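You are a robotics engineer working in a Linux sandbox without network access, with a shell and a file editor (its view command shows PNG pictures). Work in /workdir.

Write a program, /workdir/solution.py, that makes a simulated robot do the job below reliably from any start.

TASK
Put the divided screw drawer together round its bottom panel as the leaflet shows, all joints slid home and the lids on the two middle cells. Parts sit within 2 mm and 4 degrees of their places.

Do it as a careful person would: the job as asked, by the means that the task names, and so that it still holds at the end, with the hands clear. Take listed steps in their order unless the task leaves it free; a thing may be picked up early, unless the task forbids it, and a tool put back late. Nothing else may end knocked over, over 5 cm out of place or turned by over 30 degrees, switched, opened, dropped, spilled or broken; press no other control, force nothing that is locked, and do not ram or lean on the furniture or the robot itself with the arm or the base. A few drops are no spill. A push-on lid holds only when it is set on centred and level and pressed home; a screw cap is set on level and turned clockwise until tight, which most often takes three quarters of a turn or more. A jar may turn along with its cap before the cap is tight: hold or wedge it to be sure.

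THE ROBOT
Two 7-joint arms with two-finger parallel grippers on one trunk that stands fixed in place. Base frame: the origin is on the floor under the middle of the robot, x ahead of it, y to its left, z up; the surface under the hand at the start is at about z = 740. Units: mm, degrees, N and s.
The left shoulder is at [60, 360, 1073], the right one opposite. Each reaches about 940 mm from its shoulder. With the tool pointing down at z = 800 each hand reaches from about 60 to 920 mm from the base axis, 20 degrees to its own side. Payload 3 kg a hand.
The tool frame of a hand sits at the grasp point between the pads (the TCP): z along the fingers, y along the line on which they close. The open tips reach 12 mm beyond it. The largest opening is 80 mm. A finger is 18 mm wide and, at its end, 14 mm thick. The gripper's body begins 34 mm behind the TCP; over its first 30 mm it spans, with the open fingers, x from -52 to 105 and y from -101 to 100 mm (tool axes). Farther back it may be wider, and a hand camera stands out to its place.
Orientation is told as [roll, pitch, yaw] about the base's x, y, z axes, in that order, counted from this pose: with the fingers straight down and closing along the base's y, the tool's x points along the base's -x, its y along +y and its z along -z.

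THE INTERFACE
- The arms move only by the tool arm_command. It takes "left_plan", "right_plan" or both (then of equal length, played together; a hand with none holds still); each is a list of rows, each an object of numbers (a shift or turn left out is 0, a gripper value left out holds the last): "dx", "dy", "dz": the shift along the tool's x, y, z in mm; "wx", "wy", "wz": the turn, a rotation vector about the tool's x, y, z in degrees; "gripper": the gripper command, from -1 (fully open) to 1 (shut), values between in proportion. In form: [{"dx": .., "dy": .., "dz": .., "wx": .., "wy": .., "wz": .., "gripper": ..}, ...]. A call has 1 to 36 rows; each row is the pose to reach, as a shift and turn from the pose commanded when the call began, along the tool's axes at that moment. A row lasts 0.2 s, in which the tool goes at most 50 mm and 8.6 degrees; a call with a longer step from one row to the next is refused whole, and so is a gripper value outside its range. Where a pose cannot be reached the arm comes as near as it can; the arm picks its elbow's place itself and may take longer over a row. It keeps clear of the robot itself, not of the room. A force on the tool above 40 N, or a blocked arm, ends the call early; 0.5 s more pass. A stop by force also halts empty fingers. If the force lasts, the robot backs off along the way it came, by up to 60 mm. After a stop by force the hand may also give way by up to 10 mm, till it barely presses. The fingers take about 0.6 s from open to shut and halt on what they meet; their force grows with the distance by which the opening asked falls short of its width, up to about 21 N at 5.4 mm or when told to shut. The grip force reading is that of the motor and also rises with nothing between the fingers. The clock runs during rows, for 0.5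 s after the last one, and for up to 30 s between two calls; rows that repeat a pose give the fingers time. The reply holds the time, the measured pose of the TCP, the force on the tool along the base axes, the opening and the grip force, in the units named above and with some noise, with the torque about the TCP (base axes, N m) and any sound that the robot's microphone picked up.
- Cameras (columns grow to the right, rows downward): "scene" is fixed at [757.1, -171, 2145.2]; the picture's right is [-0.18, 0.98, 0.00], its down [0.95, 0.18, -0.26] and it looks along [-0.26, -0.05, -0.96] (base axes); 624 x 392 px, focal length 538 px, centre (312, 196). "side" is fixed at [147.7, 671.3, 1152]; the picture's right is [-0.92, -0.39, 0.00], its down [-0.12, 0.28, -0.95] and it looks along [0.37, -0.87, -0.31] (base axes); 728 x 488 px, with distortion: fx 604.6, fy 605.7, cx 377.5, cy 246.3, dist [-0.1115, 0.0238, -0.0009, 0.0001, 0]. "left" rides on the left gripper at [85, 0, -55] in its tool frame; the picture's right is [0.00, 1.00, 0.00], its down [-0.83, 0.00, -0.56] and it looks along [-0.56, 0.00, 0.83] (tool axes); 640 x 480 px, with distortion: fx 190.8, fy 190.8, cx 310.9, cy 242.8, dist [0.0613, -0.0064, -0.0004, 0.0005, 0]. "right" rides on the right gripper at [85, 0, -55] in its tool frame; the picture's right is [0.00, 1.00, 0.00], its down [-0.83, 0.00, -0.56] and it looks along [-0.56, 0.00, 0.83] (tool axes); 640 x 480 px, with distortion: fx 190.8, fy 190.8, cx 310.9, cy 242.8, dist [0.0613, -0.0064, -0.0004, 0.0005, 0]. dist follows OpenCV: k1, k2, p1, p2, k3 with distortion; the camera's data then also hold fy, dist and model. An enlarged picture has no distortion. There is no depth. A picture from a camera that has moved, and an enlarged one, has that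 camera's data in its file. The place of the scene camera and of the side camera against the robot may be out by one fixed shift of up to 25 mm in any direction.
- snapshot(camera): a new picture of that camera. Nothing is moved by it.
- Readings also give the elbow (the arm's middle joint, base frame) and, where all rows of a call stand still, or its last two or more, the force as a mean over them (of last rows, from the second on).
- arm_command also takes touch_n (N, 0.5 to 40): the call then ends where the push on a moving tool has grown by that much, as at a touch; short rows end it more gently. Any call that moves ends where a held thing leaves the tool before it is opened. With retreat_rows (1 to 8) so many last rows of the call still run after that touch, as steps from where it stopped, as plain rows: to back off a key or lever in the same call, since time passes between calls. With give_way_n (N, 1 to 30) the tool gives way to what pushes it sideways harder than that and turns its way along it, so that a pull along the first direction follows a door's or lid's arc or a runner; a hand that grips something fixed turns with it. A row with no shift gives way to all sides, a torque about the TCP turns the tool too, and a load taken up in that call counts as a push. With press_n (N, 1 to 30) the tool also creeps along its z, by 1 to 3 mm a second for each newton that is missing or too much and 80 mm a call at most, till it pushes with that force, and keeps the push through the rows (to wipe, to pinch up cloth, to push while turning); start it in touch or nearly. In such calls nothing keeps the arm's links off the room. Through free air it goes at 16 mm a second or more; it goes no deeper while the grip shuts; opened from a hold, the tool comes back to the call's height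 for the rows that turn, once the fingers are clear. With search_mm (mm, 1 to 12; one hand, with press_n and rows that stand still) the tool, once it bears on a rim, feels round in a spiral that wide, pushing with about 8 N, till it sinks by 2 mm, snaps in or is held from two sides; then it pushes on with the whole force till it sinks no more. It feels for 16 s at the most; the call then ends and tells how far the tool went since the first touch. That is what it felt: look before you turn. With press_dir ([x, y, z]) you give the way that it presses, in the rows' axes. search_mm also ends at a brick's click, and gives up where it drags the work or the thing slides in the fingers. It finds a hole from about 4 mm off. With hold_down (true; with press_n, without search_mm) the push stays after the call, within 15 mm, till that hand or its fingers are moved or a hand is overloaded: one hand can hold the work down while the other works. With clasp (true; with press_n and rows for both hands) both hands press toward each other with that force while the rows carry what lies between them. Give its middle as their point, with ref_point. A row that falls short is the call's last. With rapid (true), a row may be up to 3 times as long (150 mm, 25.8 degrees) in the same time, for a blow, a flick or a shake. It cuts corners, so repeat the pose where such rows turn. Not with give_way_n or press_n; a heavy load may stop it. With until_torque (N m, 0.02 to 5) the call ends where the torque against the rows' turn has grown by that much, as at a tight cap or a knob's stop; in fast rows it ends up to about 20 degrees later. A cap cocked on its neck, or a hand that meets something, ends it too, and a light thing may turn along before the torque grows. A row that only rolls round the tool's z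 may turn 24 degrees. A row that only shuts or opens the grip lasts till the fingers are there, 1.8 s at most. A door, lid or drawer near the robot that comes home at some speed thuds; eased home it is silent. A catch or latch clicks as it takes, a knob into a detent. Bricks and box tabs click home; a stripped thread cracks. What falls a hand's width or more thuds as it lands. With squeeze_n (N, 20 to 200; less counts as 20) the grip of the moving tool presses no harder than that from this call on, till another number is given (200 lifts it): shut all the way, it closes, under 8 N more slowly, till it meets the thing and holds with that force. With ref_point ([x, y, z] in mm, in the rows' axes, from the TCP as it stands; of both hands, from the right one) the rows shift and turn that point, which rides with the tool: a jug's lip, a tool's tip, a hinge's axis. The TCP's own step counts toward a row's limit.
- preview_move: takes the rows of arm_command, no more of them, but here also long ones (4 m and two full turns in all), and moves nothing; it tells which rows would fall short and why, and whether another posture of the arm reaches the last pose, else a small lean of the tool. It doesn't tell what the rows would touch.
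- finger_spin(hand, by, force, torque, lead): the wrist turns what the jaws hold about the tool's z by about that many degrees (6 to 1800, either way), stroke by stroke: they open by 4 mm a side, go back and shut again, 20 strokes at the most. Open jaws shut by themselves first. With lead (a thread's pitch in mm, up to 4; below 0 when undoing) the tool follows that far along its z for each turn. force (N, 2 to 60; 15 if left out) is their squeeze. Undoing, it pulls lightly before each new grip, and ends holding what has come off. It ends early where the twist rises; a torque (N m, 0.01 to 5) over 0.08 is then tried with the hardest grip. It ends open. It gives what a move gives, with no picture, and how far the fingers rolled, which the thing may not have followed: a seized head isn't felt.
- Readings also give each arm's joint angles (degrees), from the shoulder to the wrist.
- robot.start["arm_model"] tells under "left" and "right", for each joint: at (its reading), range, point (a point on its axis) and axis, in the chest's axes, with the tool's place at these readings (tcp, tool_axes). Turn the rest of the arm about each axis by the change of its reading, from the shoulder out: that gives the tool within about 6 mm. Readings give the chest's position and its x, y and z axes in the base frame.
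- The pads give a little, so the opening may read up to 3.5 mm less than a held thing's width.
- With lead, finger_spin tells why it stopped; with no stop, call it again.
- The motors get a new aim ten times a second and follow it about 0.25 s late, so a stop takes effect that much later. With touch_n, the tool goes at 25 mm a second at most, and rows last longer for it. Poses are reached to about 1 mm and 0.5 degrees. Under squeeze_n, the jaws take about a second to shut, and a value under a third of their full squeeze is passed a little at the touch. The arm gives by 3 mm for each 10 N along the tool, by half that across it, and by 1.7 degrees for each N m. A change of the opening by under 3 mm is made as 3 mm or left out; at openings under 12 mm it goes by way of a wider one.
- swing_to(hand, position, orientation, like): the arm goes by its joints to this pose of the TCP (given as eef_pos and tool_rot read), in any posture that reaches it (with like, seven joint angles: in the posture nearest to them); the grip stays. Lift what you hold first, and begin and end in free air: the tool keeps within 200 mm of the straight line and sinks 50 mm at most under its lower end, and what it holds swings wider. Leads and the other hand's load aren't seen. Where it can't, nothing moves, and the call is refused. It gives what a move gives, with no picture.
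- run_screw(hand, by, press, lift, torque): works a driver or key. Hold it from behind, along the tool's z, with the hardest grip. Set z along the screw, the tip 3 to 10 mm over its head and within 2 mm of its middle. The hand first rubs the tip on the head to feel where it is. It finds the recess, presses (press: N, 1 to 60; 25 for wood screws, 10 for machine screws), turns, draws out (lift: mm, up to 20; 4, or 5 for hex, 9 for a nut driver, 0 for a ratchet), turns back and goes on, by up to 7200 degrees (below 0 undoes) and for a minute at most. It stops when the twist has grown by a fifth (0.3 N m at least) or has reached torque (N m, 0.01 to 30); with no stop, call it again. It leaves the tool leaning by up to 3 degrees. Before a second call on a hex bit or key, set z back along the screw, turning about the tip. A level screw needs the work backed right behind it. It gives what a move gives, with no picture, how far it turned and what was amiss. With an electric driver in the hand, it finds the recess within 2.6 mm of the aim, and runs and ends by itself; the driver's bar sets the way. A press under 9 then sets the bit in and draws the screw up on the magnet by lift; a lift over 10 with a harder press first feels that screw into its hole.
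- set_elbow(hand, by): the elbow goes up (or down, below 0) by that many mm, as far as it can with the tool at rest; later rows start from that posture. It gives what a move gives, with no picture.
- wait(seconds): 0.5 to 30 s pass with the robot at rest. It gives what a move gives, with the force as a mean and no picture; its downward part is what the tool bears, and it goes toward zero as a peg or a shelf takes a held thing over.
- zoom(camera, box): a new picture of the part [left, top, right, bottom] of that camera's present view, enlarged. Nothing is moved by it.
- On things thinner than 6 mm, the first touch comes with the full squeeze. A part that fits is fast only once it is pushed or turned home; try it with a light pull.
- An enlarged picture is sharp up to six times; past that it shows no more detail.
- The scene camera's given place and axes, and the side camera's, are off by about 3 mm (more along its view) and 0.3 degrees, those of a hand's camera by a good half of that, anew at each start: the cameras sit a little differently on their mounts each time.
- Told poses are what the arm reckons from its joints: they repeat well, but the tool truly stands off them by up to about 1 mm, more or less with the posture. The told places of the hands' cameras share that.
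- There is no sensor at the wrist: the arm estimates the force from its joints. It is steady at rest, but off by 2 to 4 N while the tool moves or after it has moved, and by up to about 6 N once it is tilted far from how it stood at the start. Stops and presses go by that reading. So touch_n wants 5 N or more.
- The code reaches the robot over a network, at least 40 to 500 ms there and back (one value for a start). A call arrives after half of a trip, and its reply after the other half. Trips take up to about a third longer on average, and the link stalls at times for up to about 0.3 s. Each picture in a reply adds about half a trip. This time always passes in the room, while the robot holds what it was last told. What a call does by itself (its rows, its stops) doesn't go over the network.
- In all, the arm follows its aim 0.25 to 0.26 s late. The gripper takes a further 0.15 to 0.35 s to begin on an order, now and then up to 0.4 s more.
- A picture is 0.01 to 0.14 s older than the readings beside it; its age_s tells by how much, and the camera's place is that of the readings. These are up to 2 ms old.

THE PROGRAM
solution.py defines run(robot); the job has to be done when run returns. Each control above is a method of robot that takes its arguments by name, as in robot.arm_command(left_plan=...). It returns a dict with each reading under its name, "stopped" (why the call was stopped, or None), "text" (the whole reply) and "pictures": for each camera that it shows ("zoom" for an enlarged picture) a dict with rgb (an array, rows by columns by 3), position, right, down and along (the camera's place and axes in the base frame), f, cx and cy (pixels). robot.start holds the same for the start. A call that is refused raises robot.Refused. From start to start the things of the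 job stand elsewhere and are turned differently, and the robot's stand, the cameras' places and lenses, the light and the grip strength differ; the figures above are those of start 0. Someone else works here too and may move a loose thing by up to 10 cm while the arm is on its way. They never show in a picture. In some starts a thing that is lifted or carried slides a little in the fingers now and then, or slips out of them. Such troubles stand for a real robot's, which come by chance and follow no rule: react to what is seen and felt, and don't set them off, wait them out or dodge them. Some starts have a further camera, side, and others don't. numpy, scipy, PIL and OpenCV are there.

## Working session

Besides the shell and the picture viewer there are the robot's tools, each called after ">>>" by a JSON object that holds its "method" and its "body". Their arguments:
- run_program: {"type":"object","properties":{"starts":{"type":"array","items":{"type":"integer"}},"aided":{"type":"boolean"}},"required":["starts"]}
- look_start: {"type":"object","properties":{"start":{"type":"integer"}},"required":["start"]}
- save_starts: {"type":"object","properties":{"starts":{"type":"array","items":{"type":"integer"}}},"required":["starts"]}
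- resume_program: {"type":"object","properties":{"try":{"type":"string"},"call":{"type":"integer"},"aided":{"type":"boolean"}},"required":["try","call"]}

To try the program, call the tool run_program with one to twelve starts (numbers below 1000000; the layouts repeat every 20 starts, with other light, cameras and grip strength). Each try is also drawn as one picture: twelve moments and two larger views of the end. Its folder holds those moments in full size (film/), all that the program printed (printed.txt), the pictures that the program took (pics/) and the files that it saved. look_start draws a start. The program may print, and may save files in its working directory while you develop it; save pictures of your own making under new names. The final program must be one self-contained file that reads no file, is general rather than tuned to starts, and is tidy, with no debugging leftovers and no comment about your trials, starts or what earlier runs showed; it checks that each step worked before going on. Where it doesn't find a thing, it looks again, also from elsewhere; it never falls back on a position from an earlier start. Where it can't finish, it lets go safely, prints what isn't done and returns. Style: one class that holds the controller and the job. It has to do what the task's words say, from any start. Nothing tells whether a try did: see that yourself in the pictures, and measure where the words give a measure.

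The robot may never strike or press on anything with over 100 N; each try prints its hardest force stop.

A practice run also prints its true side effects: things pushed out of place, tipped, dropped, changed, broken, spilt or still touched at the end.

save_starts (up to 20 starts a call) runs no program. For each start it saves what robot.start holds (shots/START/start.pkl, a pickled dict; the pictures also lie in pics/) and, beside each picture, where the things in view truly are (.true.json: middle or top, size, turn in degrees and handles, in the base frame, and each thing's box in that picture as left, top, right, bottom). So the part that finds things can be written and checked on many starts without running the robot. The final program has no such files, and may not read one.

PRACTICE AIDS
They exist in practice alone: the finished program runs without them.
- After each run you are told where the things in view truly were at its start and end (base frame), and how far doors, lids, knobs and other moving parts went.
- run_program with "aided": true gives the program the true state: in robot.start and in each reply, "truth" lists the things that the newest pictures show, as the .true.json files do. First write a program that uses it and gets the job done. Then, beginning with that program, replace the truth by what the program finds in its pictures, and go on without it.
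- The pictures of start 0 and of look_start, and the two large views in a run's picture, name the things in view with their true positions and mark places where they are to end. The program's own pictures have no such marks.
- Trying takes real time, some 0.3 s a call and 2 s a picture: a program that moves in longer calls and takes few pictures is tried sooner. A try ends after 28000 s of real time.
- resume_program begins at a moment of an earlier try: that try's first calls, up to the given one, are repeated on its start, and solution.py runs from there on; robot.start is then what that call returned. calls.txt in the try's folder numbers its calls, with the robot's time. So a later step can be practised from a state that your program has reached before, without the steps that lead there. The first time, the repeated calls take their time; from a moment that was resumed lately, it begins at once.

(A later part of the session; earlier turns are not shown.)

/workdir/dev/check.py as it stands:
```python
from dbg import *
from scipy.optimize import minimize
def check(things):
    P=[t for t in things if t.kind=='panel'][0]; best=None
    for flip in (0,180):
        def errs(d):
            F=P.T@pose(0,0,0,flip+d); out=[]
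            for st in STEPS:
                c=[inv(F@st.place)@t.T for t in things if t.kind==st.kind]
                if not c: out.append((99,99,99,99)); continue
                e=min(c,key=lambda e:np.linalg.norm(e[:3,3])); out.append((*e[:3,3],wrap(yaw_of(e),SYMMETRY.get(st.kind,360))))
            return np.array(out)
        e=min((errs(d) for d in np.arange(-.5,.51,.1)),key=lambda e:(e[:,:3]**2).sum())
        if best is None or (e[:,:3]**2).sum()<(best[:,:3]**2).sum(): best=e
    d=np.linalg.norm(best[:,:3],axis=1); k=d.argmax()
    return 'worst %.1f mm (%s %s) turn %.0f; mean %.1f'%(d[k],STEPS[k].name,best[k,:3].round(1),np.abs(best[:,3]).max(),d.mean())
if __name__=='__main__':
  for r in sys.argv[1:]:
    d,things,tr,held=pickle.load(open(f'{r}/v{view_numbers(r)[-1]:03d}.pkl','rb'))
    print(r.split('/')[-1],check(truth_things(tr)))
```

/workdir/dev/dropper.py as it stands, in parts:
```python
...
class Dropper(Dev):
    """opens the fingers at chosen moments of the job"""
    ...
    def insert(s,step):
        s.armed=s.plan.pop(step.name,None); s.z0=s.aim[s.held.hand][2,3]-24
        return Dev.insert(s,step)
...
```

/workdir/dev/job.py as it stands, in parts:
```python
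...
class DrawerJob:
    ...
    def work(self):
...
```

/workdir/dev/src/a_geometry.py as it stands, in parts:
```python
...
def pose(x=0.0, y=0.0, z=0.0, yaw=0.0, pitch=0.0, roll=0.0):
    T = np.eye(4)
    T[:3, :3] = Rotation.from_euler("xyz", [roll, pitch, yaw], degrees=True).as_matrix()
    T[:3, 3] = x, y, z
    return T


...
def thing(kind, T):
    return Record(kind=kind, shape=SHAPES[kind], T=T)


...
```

>>> {"method": "run_program", "body": {"starts": [1001,1002,1004,1005,1006,1007]}}

```text
start 1001: the program ran to its end; ended at 733 s after 465 calls; force stops 0; side effects: none; picture: runs/040_start1001/film.png
truly, at the start (base frame, mm): drawer bottom panel middle [577.0, -205.0, 743.0], turned 127.0 degrees; walnut drawer front middle [561.0, -596.0, 784.0], turned -102.0 degrees; drawer back middle [618.0, -608.0, 784.0], turned 78.0 degrees; dovetailed drawer side middle [528.0, 80.0, 784.0], turned 89.0 degrees; long divider middle [448.0, -571.0, 771.0], turned -102.0 degrees; walnut cell lid middle [376.0, -195.0, 752.0], turned 13.0 degrees; dovetailed drawer side middle [586.0, 79.0, 784.0], turned 89.0 degrees; long divider middle [505.0, -584.0, 771.0], turned -102.0 degrees; walnut cell lid middle [456.0, -392.0, 752.0], turned -35.0 degrees; short divider middle [354.0, 82.0, 771.0], turned -91.0 degrees; short divider middle [412.0, 81.0, 771.0], turned -91.0 degrees; short divider middle [470.0, 80.0, 771.0], turned -91.0 degrees; five-slot stand middle [470.0, 80.0, 752.0], turned -91.0 degrees; screw drawer leaflet middle [866.0, -161.0, 873.0], turned -93.0 degrees; hold-down arm middle [464.0, 599.0, 768.0], turned -90.0 degrees; backer insert middle [608.0, 605.0, 760.0], turned -86.0 degrees
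truly, at the end (base frame, mm): drawer bottom panel middle [586.0, -205.0, 743.0], turned 127.0 degrees; walnut drawer front middle [518.0, -256.0, 776.0], turned -53.0 degrees; drawer back middle [653.0, -155.0, 776.0], turned 127.0 degrees; dovetailed drawer side middle [651.0, -292.0, 776.0], turned 37.0 degrees; long divider middle [607.0, -190.0, 769.0], turned -53.0 degrees; walnut cell lid middle [601.0, -227.0, 797.0], turned 36.0 degrees; dovetailed drawer side middle [521.0, -119.0, 776.0], turned -143.0 degrees; long divider middle [564.0, -222.0, 769.0], turned -53.0 degrees; walnut cell lid middle [570.0, -185.0, 797.0], turned -53.0 degrees; short divider middle [618.0, -248.0, 769.0], turned -143.0 degrees; short divider middle [586.0, -205.0, 769.0], turned -143.0 degrees; short divider middle [554.0, -163.0, 769.0], turned -143.0 degrees; hold-down arm middle [392.0, 599.0, 768.0], turned -90.0 degrees; hold-down arm middle [464.0, 599.0, 768.0], turned -90.0 degrees; clamp board middle [500.0, 605.0, 747.0], turned -90.0 degrees; stop block middle [536.0, 635.0, 760.0], turned -90.0 degrees
The drawer is put together.

start 1002: the program ran to its end; ended at 956 s after 624 calls; force stops 0; side effects: none; picture: runs/040_start1002/film.png
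truly, at the start (base frame, mm): drawer bottom panel middle [545.0, -296.0, 743.0], turned -161.0 degrees; walnut drawer front middle [489.0, -483.0, 784.0], turned -87.0 degrees; drawer back middle [547.0, -480.0, 784.0], turned 93.0 degrees; dovetailed drawer side middle [579.0, 124.0, 784.0], turned 76.0 degrees; long divider middle [373.0, -489.0, 771.0], turned -87.0 degrees; walnut cell lid middle [606.0, -124.0, 752.0], turned -74.0 degrees; dovetailed drawer side middle [635.0, 111.0, 784.0], turned 76.0 degrees; long divider middle [431.0, -486.0, 771.0], turned -87.0 degrees; walnut cell lid middle [291.0, -531.0, 752.0], turned -124.0 degrees; short divider middle [410.0, 165.0, 771.0], turned -104.0 degrees; short divider middle [466.0, 151.0, 771.0], turned -104.0 degrees; short divider middle [523.0, 138.0, 771.0], turned -104.0 degrees; five-slot stand middle [523.0, 138.0, 752.0], turned -104.0 degrees; four-slot stand middle [460.0, -484.0, 752.0], turned -87.0 degrees; screw drawer leaflet middle [812.0, -146.0, 873.0], turned -93.0 degrees
truly, at the end (base frame, mm): drawer bottom panel middle [560.0, -239.0, 743.0], turned -147.0 degrees; walnut drawer front middle [514.0, -168.0, 776.0], turned -147.0 degrees; drawer back middle [605.0, -309.0, 776.0], turned 33.0 degrees; dovetailed drawer side middle [469.0, -298.0, 776.0], turned -57.0 degrees; long divider middle [574.0, -261.0, 769.0], turned -147.0 degrees; walnut cell lid middle [582.0, -224.0, 797.0], turned -147.0 degrees; dovetailed drawer side middle [651.0, -180.0, 776.0], turned 123.0 degrees; long divider middle [545.0, -216.0, 769.0], turned -147.0 degrees; walnut cell lid middle [538.0, -253.0, 797.0], turned -57.0 degrees; short divider middle [515.0, -267.0, 769.0], turned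 -57.0 degrees; short divider middle [560.0, -239.0, 769.0], turned -57.0 degrees; short divider middle [604.0, -210.0, 769.0], turned -57.0 degrees; hold-down arm middle [414.0, 649.0, 768.0], turned -90.0 degrees; hold-down arm middle [342.0, 649.0, 768.0], turned -90.0 degrees; clamp board middle [450.0, 655.0, 747.0], turned -90.0 degrees; four-slot stand middle [461.0, -484.0, 752.0], turned -87.0 degrees
The drawer is put together.

start 1004: the program ran to its end; ended at 855 s after 480 calls; force stops 0; side effects: none; picture: runs/040_start1004/film.png
truly, at the start (base frame, mm): drawer bottom panel middle [501.0, -179.0, 743.0], turned 12.0 degrees; walnut drawer front middle [536.0, -536.0, 784.0], turned -59.0 degrees; drawer back middle [585.0, -507.0, 784.0], turned 121.0 degrees; dovetailed drawer side middle [599.0, 91.0, 784.0], turned 95.0 degrees; long divider middle [436.0, -596.0, 771.0], turned -59.0 degrees; walnut cell lid middle [306.0, -291.0, 752.0], turned -140.0 degrees; dovetailed drawer side middle [657.0, 95.0, 784.0], turned 95.0 degrees; long divider middle [486.0, -566.0, 771.0], turned -59.0 degrees; walnut cell lid middle [291.0, -456.0, 752.0], turned -119.0 degrees; short divider middle [426.0, 77.0, 771.0], turned -85.0 degrees; short divider middle [484.0, 81.0, 771.0], turned -85.0 degrees; short divider middle [541.0, 86.0, 771.0], turned -85.0 degrees; five-slot stand middle [541.0, 86.0, 752.0], turned -85.0 degrees; screw drawer leaflet middle [814.0, -318.0, 873.0], turned -86.0 degrees; four-slot stand middle [511.0, -551.0, 752.0], turned -59.0 degrees
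truly, at the end (base frame, mm): drawer bottom panel middle [506.0, -183.0, 743.0], turned 12.0 degrees; walnut drawer front middle [523.0, -265.0, 776.0], turned 12.0 degrees; drawer back middle [488.0, -100.0, 776.0], turned -168.0 degrees; dovetailed drawer side middle [612.0, -160.0, 776.0], turned 102.0 degrees; long divider middle [500.0, -156.0, 769.0], turned 12.0 degrees; walnut cell lid middle [532.0, -177.0, 797.0], turned -78.0 degrees; dovetailed drawer side middle [400.0, -205.0, 776.0], turned -78.0 degrees; long divider middle [511.0, -208.0, 769.0], turned 12.0 degrees; walnut cell lid middle [480.0, -188.0, 797.0], turned 12.0 degrees; short divider middle [557.0, -172.0, 769.0], turned -78.0 degrees; short divider middle [506.0, -183.0, 769.0], turned -78.0 degrees; short divider middle [454.0, -194.0, 769.0], turned -78.0 degrees; hold-down arm middle [414.0, 599.0, 768.0], turned -90.0 degrees; hold-down arm middle [342.0, 599.0, 768.0], turned -90.0 degrees; stop block middle [486.0, 635.0, 760.0], turned -90.0 degrees; clamp board middle [450.0, 605.0, 747.0], turned -90.0 degrees
The drawer is put together.

start 1005: the program ran to its end; ended at 921 s after 583 calls; force stops 0; side effects: none; picture: runs/040_start1005/film.png
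truly, at the start (base frame, mm): drawer bottom panel middle [539.0, -165.0, 743.0], turned -157.0 degrees; walnut drawer front middle [635.0, -526.0, 784.0], turned -93.0 degrees; drawer back middle [693.0, -529.0, 784.0], turned 87.0 degrees; dovetailed drawer side middle [541.0, 121.0, 784.0], turned 98.0 degrees; long divider middle [519.0, -519.0, 771.0], turned -93.0 degrees; walnut cell lid middle [359.0, -99.0, 752.0], turned 13.0 degrees; dovetailed drawer side middle [598.0, 129.0, 784.0], turned 98.0 degrees; long divider middle [577.0, -522.0, 771.0], turned -93.0 degrees; walnut cell lid middle [356.0, -355.0, 752.0], turned 93.0 degrees; short divider middle [369.0, 96.0, 771.0], turned -82.0 degrees; short divider middle [426.0, 104.0, 771.0], turned -82.0 degrees; short divider middle [483.0, 113.0, 771.0], turned -82.0 degrees; screw drawer leaflet middle [836.0, -121.0, 873.0], turned -87.0 degrees; five-slot stand middle [483.0, 113.0, 752.0], turned -82.0 degrees; four-slot stand middle [606.0, -524.0, 752.0], turned -93.0 degrees; backer insert middle [608.0, 655.0, 760.0], turned -86.0 degrees
truly, at the end (base frame, mm): drawer bottom panel middle [543.0, -166.0, 743.0], turned -157.0 degrees; walnut drawer front middle [509.0, -89.0, 776.0], turned -157.0 degrees; drawer back middle [576.0, -244.0, 776.0], turned 23.0 degrees; dovetailed drawer side middle [443.0, -209.0, 776.0], turned -67.0 degrees; long divider middle [553.0, -191.0, 769.0], turned -157.0 degrees; walnut cell lid middle [567.0, -156.0, 797.0], turned 23.0 degrees; dovetailed drawer side middle [642.0, -123.0, 776.0], turned 113.0 degrees; long divider middle [532.0, -142.0, 769.0], turned -157.0 degrees; walnut cell lid middle [518.0, -176.0, 797.0], turned 113.0 degrees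; short divider middle [494.0, -187.0, 769.0], turned -67.0 degrees; short divider middle [542.0, -166.0, 769.0], turned -67.0 degrees; short divider middle [591.0, -146.0, 769.0], turned -67.0 degrees; clamp board middle [500.0, 655.0, 747.0], turned -90.0 degrees; four-slot stand middle [605.0, -524.0, 752.0], turned -93.0 degrees; backer insert middle [608.0, 655.0, 760.0], turned -86.0 degrees
With 0 of 11 parts in: the fingers did not close on the part
With 1 of 11 parts in: the part slipped out of the fingers
With 4 of 11 parts in: the part slipped out of the fingers
The drawer is put together.

start 1006: the program ran to its end; ended at 983 s after 489 calls; force stops 0; side effects: none; picture: runs/040_start1006/film.png
truly, at the start (base frame, mm): drawer bottom panel middle [489.0, 31.0, 743.0], turned -37.0 degrees; walnut drawer front middle [559.0, -276.0, 784.0], turned -99.0 degrees; drawer back middle [616.0, -286.0, 784.0], turned 81.0 degrees; dovetailed drawer side middle [542.0, 283.0, 784.0], turned 80.0 degrees; long divider middle [445.0, -258.0, 771.0], turned -99.0 degrees; walnut cell lid middle [298.0, 114.0, 752.0], turned -84.0 degrees; dovetailed drawer side middle [599.0, 274.0, 784.0], turned 80.0 degrees; long divider middle [502.0, -267.0, 771.0], turned -99.0 degrees; walnut cell lid middle [330.0, -183.0, 752.0], turned -111.0 degrees; short divider middle [370.0, 313.0, 771.0], turned -100.0 degrees; short divider middle [428.0, 303.0, 771.0], turned -100.0 degrees; short divider middle [485.0, 293.0, 771.0], turned -100.0 degrees; five-slot stand middle [485.0, 293.0, 752.0], turned -100.0 degrees; screw drawer leaflet middle [791.0, 0.0, 873.0], turned -87.0 degrees; four-slot stand middle [530.0, -272.0, 752.0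], turned -99.0 degrees
truly, at the end (base frame, mm): drawer bottom panel middle [496.0, 32.0, 743.0], turned -38.0 degrees; walnut drawer front middle [445.0, -35.0, 776.0], turned -38.0 degrees; drawer back middle [547.0, 99.0, 776.0], turned 142.0 degrees; dovetailed drawer side middle [582.0, -35.0, 776.0], turned 52.0 degrees; long divider middle [512.0, 53.0, 769.0], turned -38.0 degrees; walnut cell lid middle [517.0, 16.0, 797.0], turned -128.0 degrees; dovetailed drawer side middle [410.0, 98.0, 776.0], turned -128.0 degrees; long divider middle [480.0, 11.0, 769.0], turned -38.0 degrees; walnut cell lid middle [475.0, 48.0, 797.0], turned -127.0 degrees; short divider middle [538.0, -1.0, 769.0], turned -128.0 degrees; short divider middle [496.0, 32.0, 769.0], turned -128.0 degrees; short divider middle [454.0, 64.0, 769.0], turned -128.0 degrees; hold-down arm middle [414.0, 798.0, 768.0], turned -90.0 degrees; hold-down arm middle [342.0, 798.0, 768.0], turned -90.0 degrees; clamp board middle [450.0, 805.0, 747.0], turned -90.0 degrees; stop block middle [486.0, 835.0, 760.0], turned -90.0 degrees
The drawer is put together.

start 1007: the program ran to its end; ended at 719 s after 455 calls; force stops 0; side effects: none; picture: runs/040_start1007/film.png
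truly, at the start (base frame, mm): drawer bottom panel middle [527.0, -54.0, 743.0], turned 97.0 degrees; walnut drawer front middle [579.0, -390.0, 784.0], turned -110.0 degrees; drawer back middle [634.0, -410.0, 784.0], turned 70.0 degrees; dovetailed drawer side middle [585.0, 228.0, 784.0], turned 110.0 degrees; long divider middle [470.0, -351.0, 771.0], turned -110.0 degrees; walnut cell lid middle [356.0, -90.0, 752.0], turned -120.0 degrees; dovetailed drawer side middle [640.0, 248.0, 784.0], turned 110.0 degrees; long divider middle [525.0, -371.0, 771.0], turned -110.0 degrees; walnut cell lid middle [340.0, -206.0, 752.0], turned 11.0 degrees; short divider middle [422.0, 169.0, 771.0], turned -70.0 degrees; short divider middle [477.0, 188.0, 771.0], turned -70.0 degrees; short divider middle [531.0, 208.0, 771.0], turned -70.0 degrees; five-slot stand middle [531.0, 208.0, 752.0], turned -70.0 degrees; four-slot stand middle [552.0, -380.0, 752.0], turned -110.0 degrees; screw drawer leaflet middle [865.0, -176.0, 873.0], turned -91.0 degrees
truly, at the end (base frame, mm): drawer bottom panel middle [533.0, -59.0, 743.0], turned 97.0 degrees; walnut drawer front middle [450.0, -69.0, 776.0], turned -83.0 degrees; drawer back middle [617.0, -49.0, 776.0], turned 97.0 degrees; dovetailed drawer side middle [546.0, -167.0, 776.0], turned 7.0 degrees; long divider middle [560.0, -56.0, 769.0], turned -83.0 degrees; walnut cell lid middle [531.0, -33.0, 797.0], turned -173.0 degrees; dovetailed drawer side middle [521.0, 48.0, 776.0], turned -173.0 degrees; long divider middle [507.0, -62.0, 769.0], turned -83.0 degrees; walnut cell lid middle [537.0, -86.0, 797.0], turned 7.0 degrees; short divider middle [540.0, -112.0, 769.0], turned -173.0 degrees;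 short divider middle [534.0, -59.0, 769.0], turned -173.0 degrees; short divider middle [527.0, -7.0, 769.0], turned 7.0 degrees; four-slot stand middle [552.0, -380.0, 752.0], turned -110.0 degrees
The drawer is put together.
```

```bash
cd /workdir/dev; export OMP_NUM_THREADS=1; cat > chk.py <<'E'
"""order as echoed: panel front back side long lid side long lid short short short (x y yaw each); heights are read off the echo"""
from check import *
K=['panel','front','back','side','long','lid','side','long','lid','short','short','short']
Z=dict(panel=743,front=776,back=776,side=776,long=769,short=769,lid=797.5)
for l in sys.stdin:
    n,*v=l.split(); v=np.array(v,float).reshape(12,3)
    print(n,check([thing(k,pose(x,y,Z[k],a)) for k,(x,y,a) in zip(K,v)]))
E
python chk.py <<'E'
1001 586 -205 127 518 -256 -53 653 -155 127 651 -292 37 607 -190 -53 601 -227 36 521 -119 -143 564 -222 -53 570 -185 -53 618 -248 -143 586 -205 -143 554 -163 -143
1002 560 -239 -147 514 -168 -147 605 -309 33 469 -298 -57 574 -261 -147 582 -224 -147 651 -180 123 545 -216 -147 538 -253 -57 515 -267 -57 560 -239 -57 604 -210 -57
1004 506 -183 12 523 -265 12 488 -100 -168 612 -160 102 500 -156 12 532 -177 -78 400 -205 -78 511 -208 12 480 -188 12 557 -172 -78 506 -183 -78 454 -194 -78
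1005 543 -166 -157 509 -89 -157 576 -244 23 443 -209 -67 553 -191 -157 567 -156 23 642 -123 113 532 -142 -157 518 -176 113 494 -187 -67 542 -166 -67 591 -146 -67
1006 496 32 -38 445 -35 -38 547 99 142 582 -35 52 512 53 -38 517 16 -128 410 98 -128 480 11 -38 475 48 -127 538 -1 -128 496 32 -128 454 64 -128
1007 533 -59 97 450 -69 -83 617 -49 97 546 -167 7 560 -56 -83 531 -33 -173 521 48 -173 507 -62 -83 537 -86 7 540 -112 -173 534 -59 -173 527 -7 7
E
cd ..; head -c 600 runs/040_start1005/calls.txt; echo; grep -n -iE "left the tool|stopp" runs/040_start1005/calls.txt | head -5 | cut -c1-200
```

```text
1001 worst 1.4 mm (long divider 1 [ 0.4 -1.3  0. ]) turn 1; mean 0.8
1002 worst 1.3 mm (back [-0.2  1.3  0. ]) turn 0; mean 0.6
1004 worst 1.2 mm (long divider 2 [-0.3  1.2  0. ]) turn 0; mean 0.7
1005 worst 1.2 mm (short divider 1 [ 0.6 -1.   0. ]) turn 0; mean 0.7
1006 worst 0.7 mm (short divider 3 [-0.5 -0.4  0. ]) turn 1; mean 0.4
1007 worst 1.4 mm (left side [-0.6  1.3  0. ]) turn 0; mean 0.8
1 3.4 s arm_command
2 5.2 s arm_command
3 5.2 s snapshot
4 7.4 s arm_command
5 7.5 s snapshot
6 10.7 s arm_command
7 14.2 s arm_command
8 14.2 s snapshot
9 16.7 s arm_command
10 16.7 s snapshot
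11 43.4 s arm_command
12 48.4 s arm_command
13 48.4 s zoom
14 51.2 s arm_command
15 51.3 s zoom
16 53.3 s arm_command
17 53.4 s zoom
18 56.1 s arm_command
19 56.2 s zoom
20 59.0 s arm_command
21 59.0 s zoom
22 60.9 s arm_command
23 64.8 s arm_command
24 68.2 s arm_command
25 68.3 s zoom
26 71.1 s arm_command
27 71.1 s zoom
28 73.1 s arm_command
29 73.2 s zoom
30 76.0 s arm_command
31 76.0 s zoom
32 78.8
```

View /workdir/runs/040_start1005/film.png

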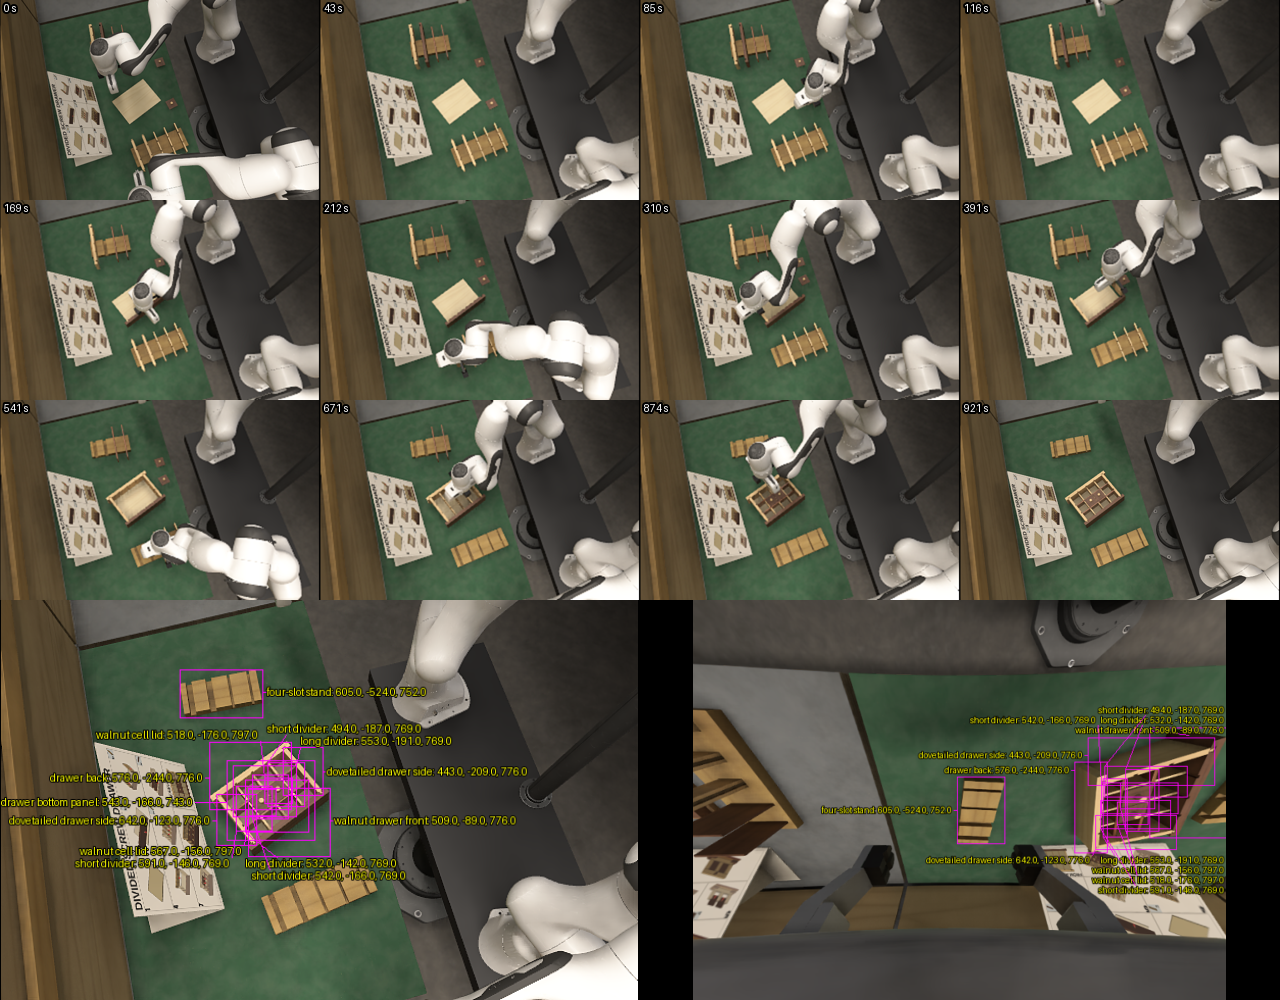

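>>> {"method": "run_program", "body": {"starts": [1008,1009,1013,1015,1016,1017,1018]}}

```text
start 1008: the program ran to its end; ended at 806 s after 455 calls; force stops 0; side effects: none; picture: runs/041_start1008/film.png
truly, at the start (base frame, mm): drawer bottom panel middle [565.0, -103.0, 743.0], turned 142.0 degrees; walnut drawer front middle [523.0, -443.0, 784.0], turned -81.0 degrees; drawer back middle [580.0, -434.0, 784.0], turned 99.0 degrees; dovetailed drawer side middle [600.0, 143.0, 784.0], turned 89.0 degrees; long divider middle [409.0, -461.0, 771.0], turned -81.0 degrees; walnut cell lid middle [357.0, -61.0, 752.0], turned -55.0 degrees; dovetailed drawer side middle [658.0, 142.0, 784.0], turned 89.0 degrees; long divider middle [466.0, -452.0, 771.0], turned -81.0 degrees; walnut cell lid middle [354.0, -176.0, 752.0], turned -118.0 degrees; short divider middle [426.0, 148.0, 771.0], turned -91.0 degrees; short divider middle [484.0, 146.0, 771.0], turned -91.0 degrees; short divider middle [542.0, 145.0, 771.0], turned -91.0 degrees; screw drawer leaflet middle [836.0, -262.0, 873.0], turned -96.0 degrees; five-slot stand middle [542.0, 145.0, 752.0], turned -91.0 degrees; four-slot stand middle [495.0, -448.0, 752.0], turned -81.0 degrees
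truly, at the end (base frame, mm): drawer bottom panel middle [578.0, -94.0, 743.0], turned 141.0 degrees; walnut drawer front middle [525.0, -159.0, 776.0], turned -39.0 degrees; drawer back middle [631.0, -28.0, 776.0], turned 141.0 degrees; dovetailed drawer side middle [663.0, -161.0, 776.0], turned 51.0 degrees; long divider middle [595.0, -73.0, 769.0], turned -39.0 degrees; walnut cell lid middle [598.0, -110.0, 797.0], turned -129.0 degrees; dovetailed drawer side middle [494.0, -26.0, 776.0], turned -129.0 degrees; long divider middle [562.0, -114.0, 769.0], turned -39.0 degrees; walnut cell lid middle [558.0, -77.0, 797.0], turned -129.0 degrees; short divider middle [620.0, -127.0, 769.0], turned -129.0 degrees; short divider middle [578.0, -93.0, 769.0], turned -129.0 degrees; short divider middle [537.0, -60.0, 769.0], turned -129.0 degrees; hold-down arm middle [392.0, 649.0, 768.0], turned -90.0 degrees; hold-down arm middle [464.0, 649.0, 768.0], turned -90.0 degrees; clamp board middle [500.0, 655.0, 747.0], turned -90.0 degrees; stop block middle [536.0, 685.0, 760.0], turned -90.0 degrees
The drawer is put together.

start 1009: the program ran to its end; ended at 739 s after 467 calls; force stops 0; side effects: none; picture: runs/041_start1009/film.png
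truly, at the start (base frame, mm): drawer bottom panel middle [527.0, -126.0, 743.0], turned 19.0 degrees; walnut drawer front middle [458.0, -405.0, 784.0], turned -80.0 degrees; drawer back middle [515.0, -395.0, 784.0], turned 100.0 degrees; dovetailed drawer side middle [635.0, 146.0, 784.0], turned 106.0 degrees; long divider middle [344.0, -426.0, 771.0], turned -80.0 degrees; walnut cell lid middle [343.0, -117.0, 752.0], turned -133.0 degrees; dovetailed drawer side middle [691.0, 162.0, 784.0], turned 106.0 degrees; long divider middle [401.0, -416.0, 771.0], turned -80.0 degrees; walnut cell lid middle [343.0, -209.0, 752.0], turned 108.0 degrees; short divider middle [467.0, 99.0, 771.0], turned -74.0 degrees; short divider middle [523.0, 114.0, 771.0], turned -74.0 degrees; short divider middle [579.0, 130.0, 771.0], turned -74.0 degrees; five-slot stand middle [579.0, 130.0, 752.0], turned -74.0 degrees; screw drawer leaflet middle [828.0, -287.0, 873.0], turned -86.0 degrees; four-slot stand middle [430.0, -411.0, 752.0], turned -80.0 degrees
truly, at the end (base frame, mm): drawer bottom panel middle [525.0, -113.0, 743.0], turned 17.0 degrees; walnut drawer front middle [500.0, -33.0, 776.0], turned -162.0 degrees; drawer back middle [550.0, -194.0, 776.0], turned 17.0 degrees; dovetailed drawer side middle [421.0, -146.0, 776.0], turned -73.0 degrees; long divider middle [533.0, -139.0, 769.0], turned 17.0 degrees; walnut cell lid middle [550.0, -105.0, 797.0], turned -163.0 degrees; dovetailed drawer side middle [628.0, -80.0, 776.0], turned 107.0 degrees; long divider middle [517.0, -88.0, 769.0], turned -162.0 degrees; walnut cell lid middle [500.0, -121.0, 797.0], turned -162.0 degrees; short divider middle [474.0, -129.0, 769.0], turned -73.0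 degrees; short divider middle [525.0, -113.0, 769.0], turned -73.0 degrees; short divider middle [575.0, -98.0, 769.0], turned -73.0 degrees; hold-down arm middle [392.0, 648.0, 768.0], turned -90.0 degrees; hold-down arm middle [464.0, 648.0, 768.0], turned -90.0 degrees; clamp board middle [500.0, 655.0, 747.0], turned -90.0 degrees; stop block middle [536.0, 685.0, 760.0], turned -90.0 degrees
The drawer is put together.

start 1013: the program ran to its end; ended at 802 s after 506 calls; force stops 0; side effects: none; picture: runs/041_start1013/film.png
truly, at the start (base frame, mm): drawer bottom panel middle [504.0, -189.0, 743.0], turned -126.0 degrees; walnut drawer front middle [472.0, -381.0, 784.0], turned -99.0 degrees; drawer back middle [529.0, -391.0, 784.0], turned 81.0 degrees; dovetailed drawer side middle [497.0, 139.0, 784.0], turned 72.0 degrees; long divider middle [358.0, -362.0, 771.0], turned -99.0 degrees; walnut cell lid middle [360.0, 10.0, 752.0], turned -85.0 degrees; dovetailed drawer side middle [553.0, 121.0, 784.0], turned 72.0 degrees; long divider middle [415.0, -372.0, 771.0], turned -99.0 degrees; walnut cell lid middle [280.0, -440.0, 752.0], turned -4.0 degrees; short divider middle [332.0, 193.0, 771.0], turned -108.0 degrees; short divider middle [387.0, 175.0, 771.0], turned -108.0 degrees; short divider middle [442.0, 157.0, 771.0], turned -108.0 degrees; four-slot stand middle [443.0, -377.0, 752.0], turned -99.0 degrees; five-slot stand middle [442.0, 157.0, 752.0], turned -108.0 degrees; screw drawer leaflet middle [802.0, 8.0, 873.0], turned -93.0 degrees
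truly, at the end (base frame, mm): drawer bottom panel middle [434.0, -100.0, 743.0], turned -150.0 degrees; walnut drawer front middle [392.0, -27.0, 776.0], turned -150.0 degrees; drawer back middle [476.0, -173.0, 776.0], turned 30.0 degrees; dovetailed drawer side middle [340.0, -154.0, 776.0], turned -60.0 degrees; long divider middle [448.0, -123.0, 769.0], turned -150.0 degrees; walnut cell lid middle [457.0, -87.0, 797.0], turned -60.0 degrees; dovetailed drawer side middle [528.0, -46.0, 776.0], turned 120.0 degrees; long divider middle [421.0, -77.0, 769.0], turned -150.0 degrees; walnut cell lid middle [412.0, -114.0, 797.0], turned 120.0 degrees; short divider middle [388.0, -127.0, 769.0], turned -60.0 degrees; short divider middle [434.0, -100.0, 769.0], turned -60.0 degrees; short divider middle [480.0, -74.0, 769.0], turned -60.0 degrees; hold-down arm middle [414.0, 748.0, 768.0], turned -90.0 degrees; hold-down arm middle [342.0, 748.0, 768.0], turned -90.0 degrees; clamp board middle [450.0, 755.0, 747.0], turned -90.0 degrees; stop block middle [486.0, 785.0, 760.0], turned -90.0 degrees
The drawer is put together.

start 1015: the program ran to its end; ended at 655 s after 438 calls; force stops 0; side effects: none; picture: runs/041_start1015/film.png
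truly, at the start (base frame, mm): drawer bottom panel middle [544.0, -266.0, 743.0], turned -92.0 degrees; walnut drawer front middle [616.0, -590.0, 784.0], turned -119.0 degrees; drawer back middle [666.0, -618.0, 784.0], turned 61.0 degrees; dovetailed drawer side middle [563.0, 47.0, 784.0], turned 72.0 degrees; long divider middle [514.0, -534.0, 771.0], turned -119.0 degrees; walnut cell lid middle [350.0, -157.0, 752.0], turned 125.0 degrees; dovetailed drawer side middle [618.0, 29.0, 784.0], turned 72.0 degrees; long divider middle [565.0, -562.0, 771.0], turned -119.0 degrees; walnut cell lid middle [397.0, -533.0, 752.0], turned -13.0 degrees; short divider middle [398.0, 102.0, 771.0], turned -108.0 degrees; short divider middle [453.0, 83.0, 771.0], turned -108.0 degrees; short divider middle [508.0, 65.0, 771.0], turned -108.0 degrees; screw drawer leaflet middle [839.0, -126.0, 873.0], turned -87.0 degrees; five-slot stand middle [508.0, 65.0, 752.0], turned -108.0 degrees; four-slot stand middle [590.0, -576.0, 752.0], turned -119.0 degrees
truly, at the end (base frame, mm): drawer bottom panel middle [537.0, -272.0, 743.0], turned -92.0 degrees; walnut drawer front middle [453.0, -268.0, 776.0], turned -92.0 degrees; drawer back middle [621.0, -276.0, 776.0], turned 88.0 degrees; dovetailed drawer side middle [532.0, -380.0, 776.0], turned -2.0 degrees; long divider middle [563.0, -273.0, 769.0], turned -92.0 degrees; walnut cell lid middle [538.0, -246.0, 797.0], turned 88.0 degrees; dovetailed drawer side middle [541.0, -164.0, 776.0], turned 178.0 degrees; long divider middle [511.0, -271.0, 769.0], turned -92.0 degrees; walnut cell lid middle [536.0, -299.0, 797.0], turned 88.0 degrees; short divider middle [535.0, -325.0, 769.0], turned 178.0 degrees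; short divider middle [537.0, -272.0, 769.0], turned 178.0 degrees; short divider middle [539.0, -219.0, 769.0], turned 178.0 degrees; hold-down arm middle [392.0, 598.0, 768.0], turned -90.0 degrees; hold-down arm middle [464.0, 598.0, 768.0], turned -90.0 degrees; clamp board middle [500.0, 605.0, 747.0], turned -90.0 degrees; stop block middle [536.0, 635.0, 760.0], turned -90.0 degrees
The drawer is put together.

start 1016: the program ran to its end; ended at 685 s after 440 calls; force stops 0; side effects: none; picture: runs/041_start1016/film.png
truly, at the start (base frame, mm): drawer bottom panel middle [521.0, -192.0, 743.0], turned 45.0 degrees; walnut drawer front middle [477.0, -488.0, 784.0], turned -97.0 degrees; drawer back middle [535.0, -495.0, 784.0], turned 83.0 degrees; dovetailed drawer side middle [575.0, 122.0, 784.0], turned 81.0 degrees; long divider middle [362.0, -475.0, 771.0], turned -97.0 degrees; walnut cell lid middle [328.0, -154.0, 752.0], turned -18.0 degrees; dovetailed drawer side middle [632.0, 113.0, 784.0], turned 81.0 degrees; long divider middle [420.0, -482.0, 771.0], turned -97.0 degrees; walnut cell lid middle [331.0, -285.0, 752.0], turned 117.0 degrees; short divider middle [403.0, 149.0, 771.0], turned -99.0 degrees; short divider middle [461.0, 140.0, 771.0], turned -99.0 degrees; short divider middle [518.0, 131.0, 771.0], turned -99.0 degrees; five-slot stand middle [518.0, 131.0, 752.0], turned -99.0 degrees; screw drawer leaflet middle [822.0, -88.0, 873.0], turned -102.0 degrees; four-slot stand middle [448.0, -485.0, 752.0], turned -97.0 degrees
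truly, at the end (base frame, mm): drawer bottom panel middle [514.0, -194.0, 743.0], turned 44.0 degrees; walnut drawer front middle [455.0, -134.0, 776.0], turned -136.0 degrees; drawer back middle [573.0, -254.0, 776.0], turned 44.0 degrees; dovetailed drawer side middle [437.0, -270.0, 776.0], turned -46.0 degrees; long divider middle [533.0, -213.0, 769.0], turned -136.0 degrees; walnut cell lid middle [533.0, -176.0, 797.0], turned -45.0 degrees; dovetailed drawer side middle [592.0, -118.0, 776.0], turned 134.0 degrees; long divider middle [496.0, -175.0, 769.0], turned -136.0 degrees; walnut cell lid middle [495.0, -213.0, 797.0], turned 135.0 degrees; short divider middle [476.0, -231.0, 769.0], turned -46.0 degrees; short divider middle [514.0, -194.0, 769.0], turned -46.0 degrees; short divider middle [552.0, -157.0, 769.0], turned -46.0 degrees; four-slot stand middle [449.0, -485.0, 752.0], turned -97.0 degrees; clamp board middle [500.0, 655.0, 747.0], turned -90.0 degrees; backer insert middle [608.0, 655.0, 760.0], turned -86.0 degrees
The drawer is put together.

start 1017: the program ran to its end; ended at 845 s after 493 calls; force stops 0; side effects: none; picture: runs/041_start1017/film.png
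truly, at the start (base frame, mm): drawer bottom panel middle [518.0, -162.0, 743.0], turned -99.0 degrees; walnut drawer front middle [417.0, -589.0, 784.0], turned -119.0 degrees; drawer back middle [468.0, -617.0, 784.0], turned 61.0 degrees; dovetailed drawer side middle [497.0, 69.0, 784.0], turned 99.0 degrees; long divider middle [315.0, -533.0, 771.0], turned -119.0 degrees; walnut cell lid middle [283.0, -110.0, 752.0], turned 85.0 degrees; dovetailed drawer side middle [554.0, 78.0, 784.0], turned 99.0 degrees; long divider middle [366.0, -561.0, 771.0], turned -119.0 degrees; walnut cell lid middle [431.0, -354.0, 752.0], turned 131.0 degrees; short divider middle [325.0, 42.0, 771.0], turned -81.0 degrees; short divider middle [382.0, 51.0, 771.0], turned -81.0 degrees; short divider middle [440.0, 60.0, 771.0], turned -81.0 degrees; screw drawer leaflet middle [764.0, -123.0, 873.0], turned -88.0 degrees; five-slot stand middle [440.0, 60.0, 752.0], turned -81.0 degrees
truly, at the end (base frame, mm): drawer bottom panel middle [491.0, -240.0, 743.0], turned -99.0 degrees; walnut drawer front middle [407.0, -227.0, 776.0], turned -99.0 degrees; drawer back middle [574.0, -253.0, 776.0], turned 81.0 degrees; dovetailed drawer side middle [474.0, -348.0, 776.0], turned -9.0 degrees; long divider middle [517.0, -245.0, 769.0], turned -99.0 degrees; walnut cell lid middle [495.0, -215.0, 797.0], turned 81.0 degrees; dovetailed drawer side middle [507.0, -133.0, 776.0], turned 171.0 degrees; long divider middle [464.0, -236.0, 769.0], turned -99.0 degrees; walnut cell lid middle [487.0, -267.0, 797.0], turned 171.0 degrees; short divider middle [482.0, -293.0, 769.0], turned 171.0 degrees; short divider middle [490.0, -241.0, 769.0], turned 171.0 degrees;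 short divider middle [499.0, -188.0, 769.0], turned 171.0 degrees; hold-down arm middle [414.0, 598.0, 768.0], turned -90.0 degrees; hold-down arm middle [342.0, 598.0, 768.0], turned -90.0 degrees; four-slot stand middle [389.0, -574.0, 752.0], turned -118.0 degrees; stop block middle [486.0, 635.0, 760.0], turned -90.0 degrees
The drawer is put together.

start 1018: the program ran to its end; ended at 802 s after 466 calls; force stops 0; side effects: none; picture: runs/041_start1018/film.png
truly, at the start (base frame, mm): drawer bottom panel middle [540.0, -143.0, 743.0], turned -114.0 degrees; walnut drawer front middle [587.0, -529.0, 784.0], turned -96.0 degrees; drawer back middle [645.0, -536.0, 784.0], turned 84.0 degrees; dovetailed drawer side middle [555.0, 121.0, 784.0], turned 94.0 degrees; long divider middle [472.0, -516.0, 771.0], turned -96.0 degrees; walnut cell lid middle [342.0, -104.0, 752.0], turned -86.0 degrees; dovetailed drawer side middle [613.0, 125.0, 784.0], turned 94.0 degrees; long divider middle [530.0, -523.0, 771.0], turned -96.0 degrees; walnut cell lid middle [323.0, -421.0, 752.0], turned 103.0 degrees; short divider middle [381.0, 109.0, 771.0], turned -86.0 degrees; short divider middle [439.0, 113.0, 771.0], turned -86.0 degrees; short divider middle [497.0, 117.0, 771.0], turned -86.0 degrees; screw drawer leaflet middle [802.0, -149.0, 873.0], turned -89.0 degrees; five-slot stand middle [497.0, 117.0, 752.0], turned -86.0 degrees; four-slot stand middle [559.0, -526.0, 752.0], turned -96.0 degrees; backer insert middle [558.0, 655.0, 760.0], turned -86.0 degrees
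truly, at the end (base frame, mm): drawer bottom panel middle [552.0, -143.0, 743.0], turned -115.0 degrees; walnut drawer front middle [476.0, -109.0, 776.0], turned -115.0 degrees; drawer back middle [629.0, -179.0, 776.0], turned 65.0 degrees; dovetailed drawer side middle [507.0, -242.0, 776.0], turned -25.0 degrees; long divider middle [576.0, -154.0, 769.0], turned -115.0 degrees; walnut cell lid middle [563.0, -120.0, 797.0], turned -114.0 degrees; dovetailed drawer side middle [598.0, -45.0, 776.0], turned 155.0 degrees; long divider middle [528.0, -132.0, 769.0], turned -115.0 degrees; walnut cell lid middle [541.0, -168.0, 797.0], turned 156.0 degrees; short divider middle [530.0, -192.0, 769.0], turned 155.0 degrees; short divider middle [552.0, -144.0, 769.0], turned -25.0 degrees; short divider middle [574.0, -95.0, 769.0], turned -25.0 degrees; hold-down arm middle [414.0, 649.0, 768.0], turned -90.0 degrees; hold-down arm middle [342.0, 649.0, 768.0], turned -90.0 degrees; clamp board middle [450.0, 655.0, 747.0], turned -90.0 degrees; stop block middle [486.0, 685.0, 760.0], turned -90.0 degrees
With 9 of 11 parts in: the fingers did not close on the part
The drawer is put together.
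```

```bash
cd /workdir/dev; export OMP_NUM_THREADS=1; cp ../solution.py release_041.py; python chk.py <<'E'
1008 578 -94 141 525 -159 -39 631 -28 141 663 -161 51 595 -73 -39 598 -110 -129 494 -26 -129 562 -114 -39 558 -77 -129 620 -127 -129 578 -93 -129 537 -60 -129
1009 525 -113 17 500 -33 -162 550 -194 17 421 -146 -73 533 -139 17 550 -105 -163 628 -80 107 517 -88 -162 500 -121 -162 474 -129 -73 525 -113 -73 575 -98 -73
1013 434 -100 -150 392 -27 -150 476 -173 30 340 -154 -60 448 -123 -150 457 -87 -60 528 -46 120 421 -77 -150 412 -114 120 388 -127 -60 434 -100 -60 480 -74 -60
1015 537 -272 -92 453 -268 -92 621 -276 88 532 -380 -2 563 -273 -92 538 -246 88 541 -164 178 511 -271 -92 536 -299 88 535 -325 178 537 -272 178 539 -219 178
1016 514 -194 44 455 -134 -136 573 -254 44 437 -270 -46 533 -213 -136 533 -176 -45 592 -118 134 496 -175 -136 495 -213 135 476 -231 -46 514 -194 -46 552 -157 -46
1017 491 -240 -99 407 -227 -99 574 -253 81 474 -348 -9 517 -245 -99 495 -215 81 507 -133 171 464 -236 -99 487 -267 171 482 -293 171 490 -241 171 499 -188 171
1018 552 -143 -115 476 -109 -115 629 -179 65 507 -242 -25 576 -154 -115 563 -120 -114 598 -45 155 528 -132 -115 541 -168 156 530 -192 155 552 -144 -25 574 -95 -25
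E
```

```text
1008 worst 1.3 mm (right side [1.  0.8 0. ]) turn 0; mean 0.8
1009 worst 1.1 mm (short divider 1 [ 0.7 -0.8  0. ]) turn 1; mean 0.5
1013 worst 1.3 mm (lid 2 [-0.4  1.2  0. ]) turn 0; mean 0.5
1015 worst 1.2 mm (left side [0.7 0.9 0. ]) turn 0; mean 0.5
1016 worst 0.9 mm (right side [0.4 0.8 0. ]) turn 1; mean 0.4
1017 worst 1.4 mm (short divider 2 [-0.8 -1.1  0. ]) turn 0; mean 0.8
1018 worst 1.5 mm (front [0.9 1.2 0. ]) turn 1; mean 0.7
```

View /workdir/runs/041_start1017/film.png

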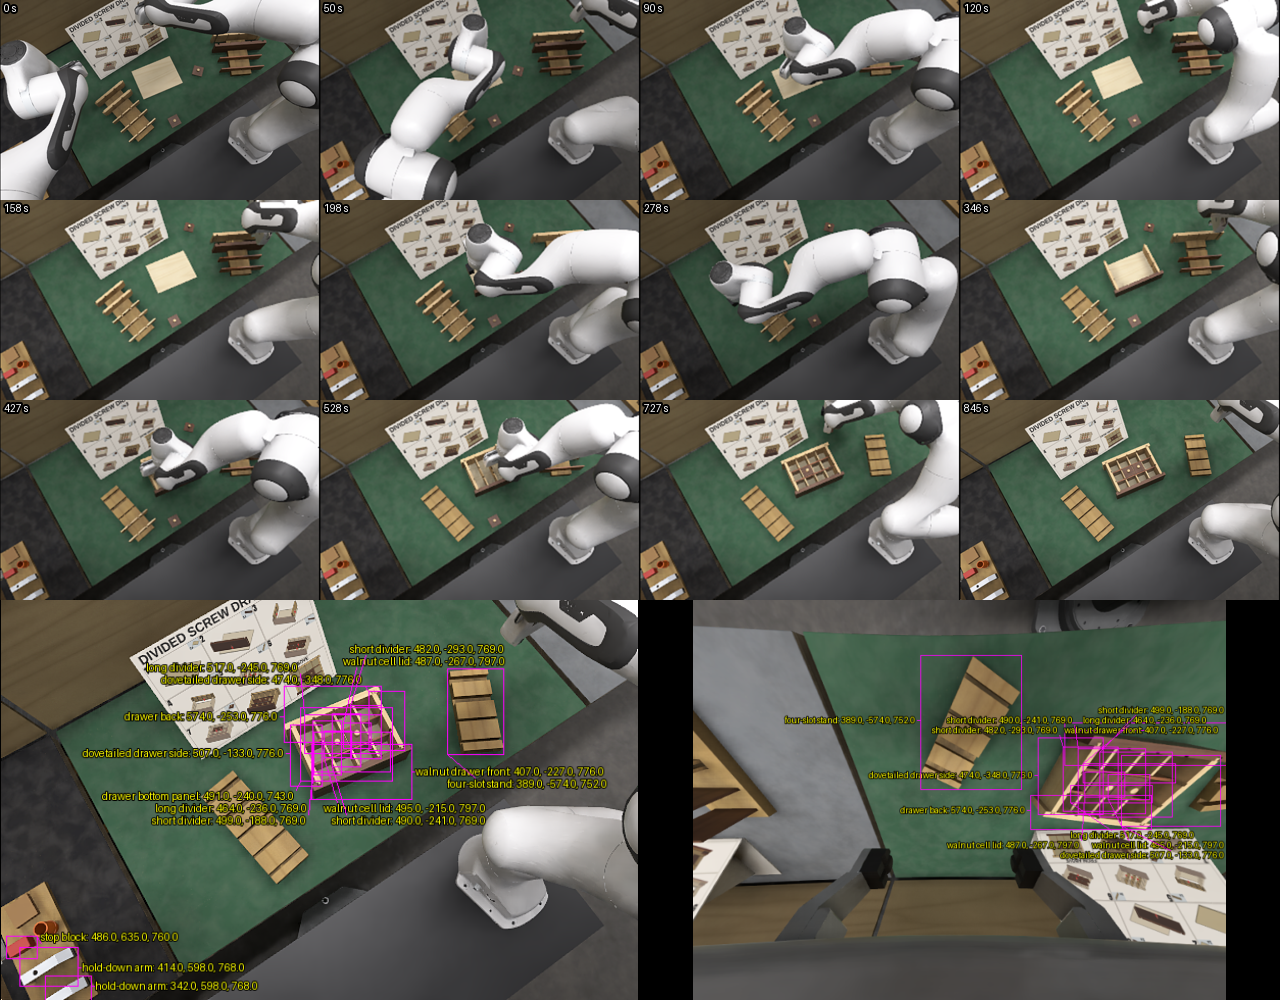

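```bash
cd /workdir; cat > solution.py <<'E'
import sys; sys.path.insert(0,'/workdir/dev')
from dropper import *
def run(robot): Dropper(robot,3,modes=('lift','carry','above')).work()
E
```

```text
(no output)
```

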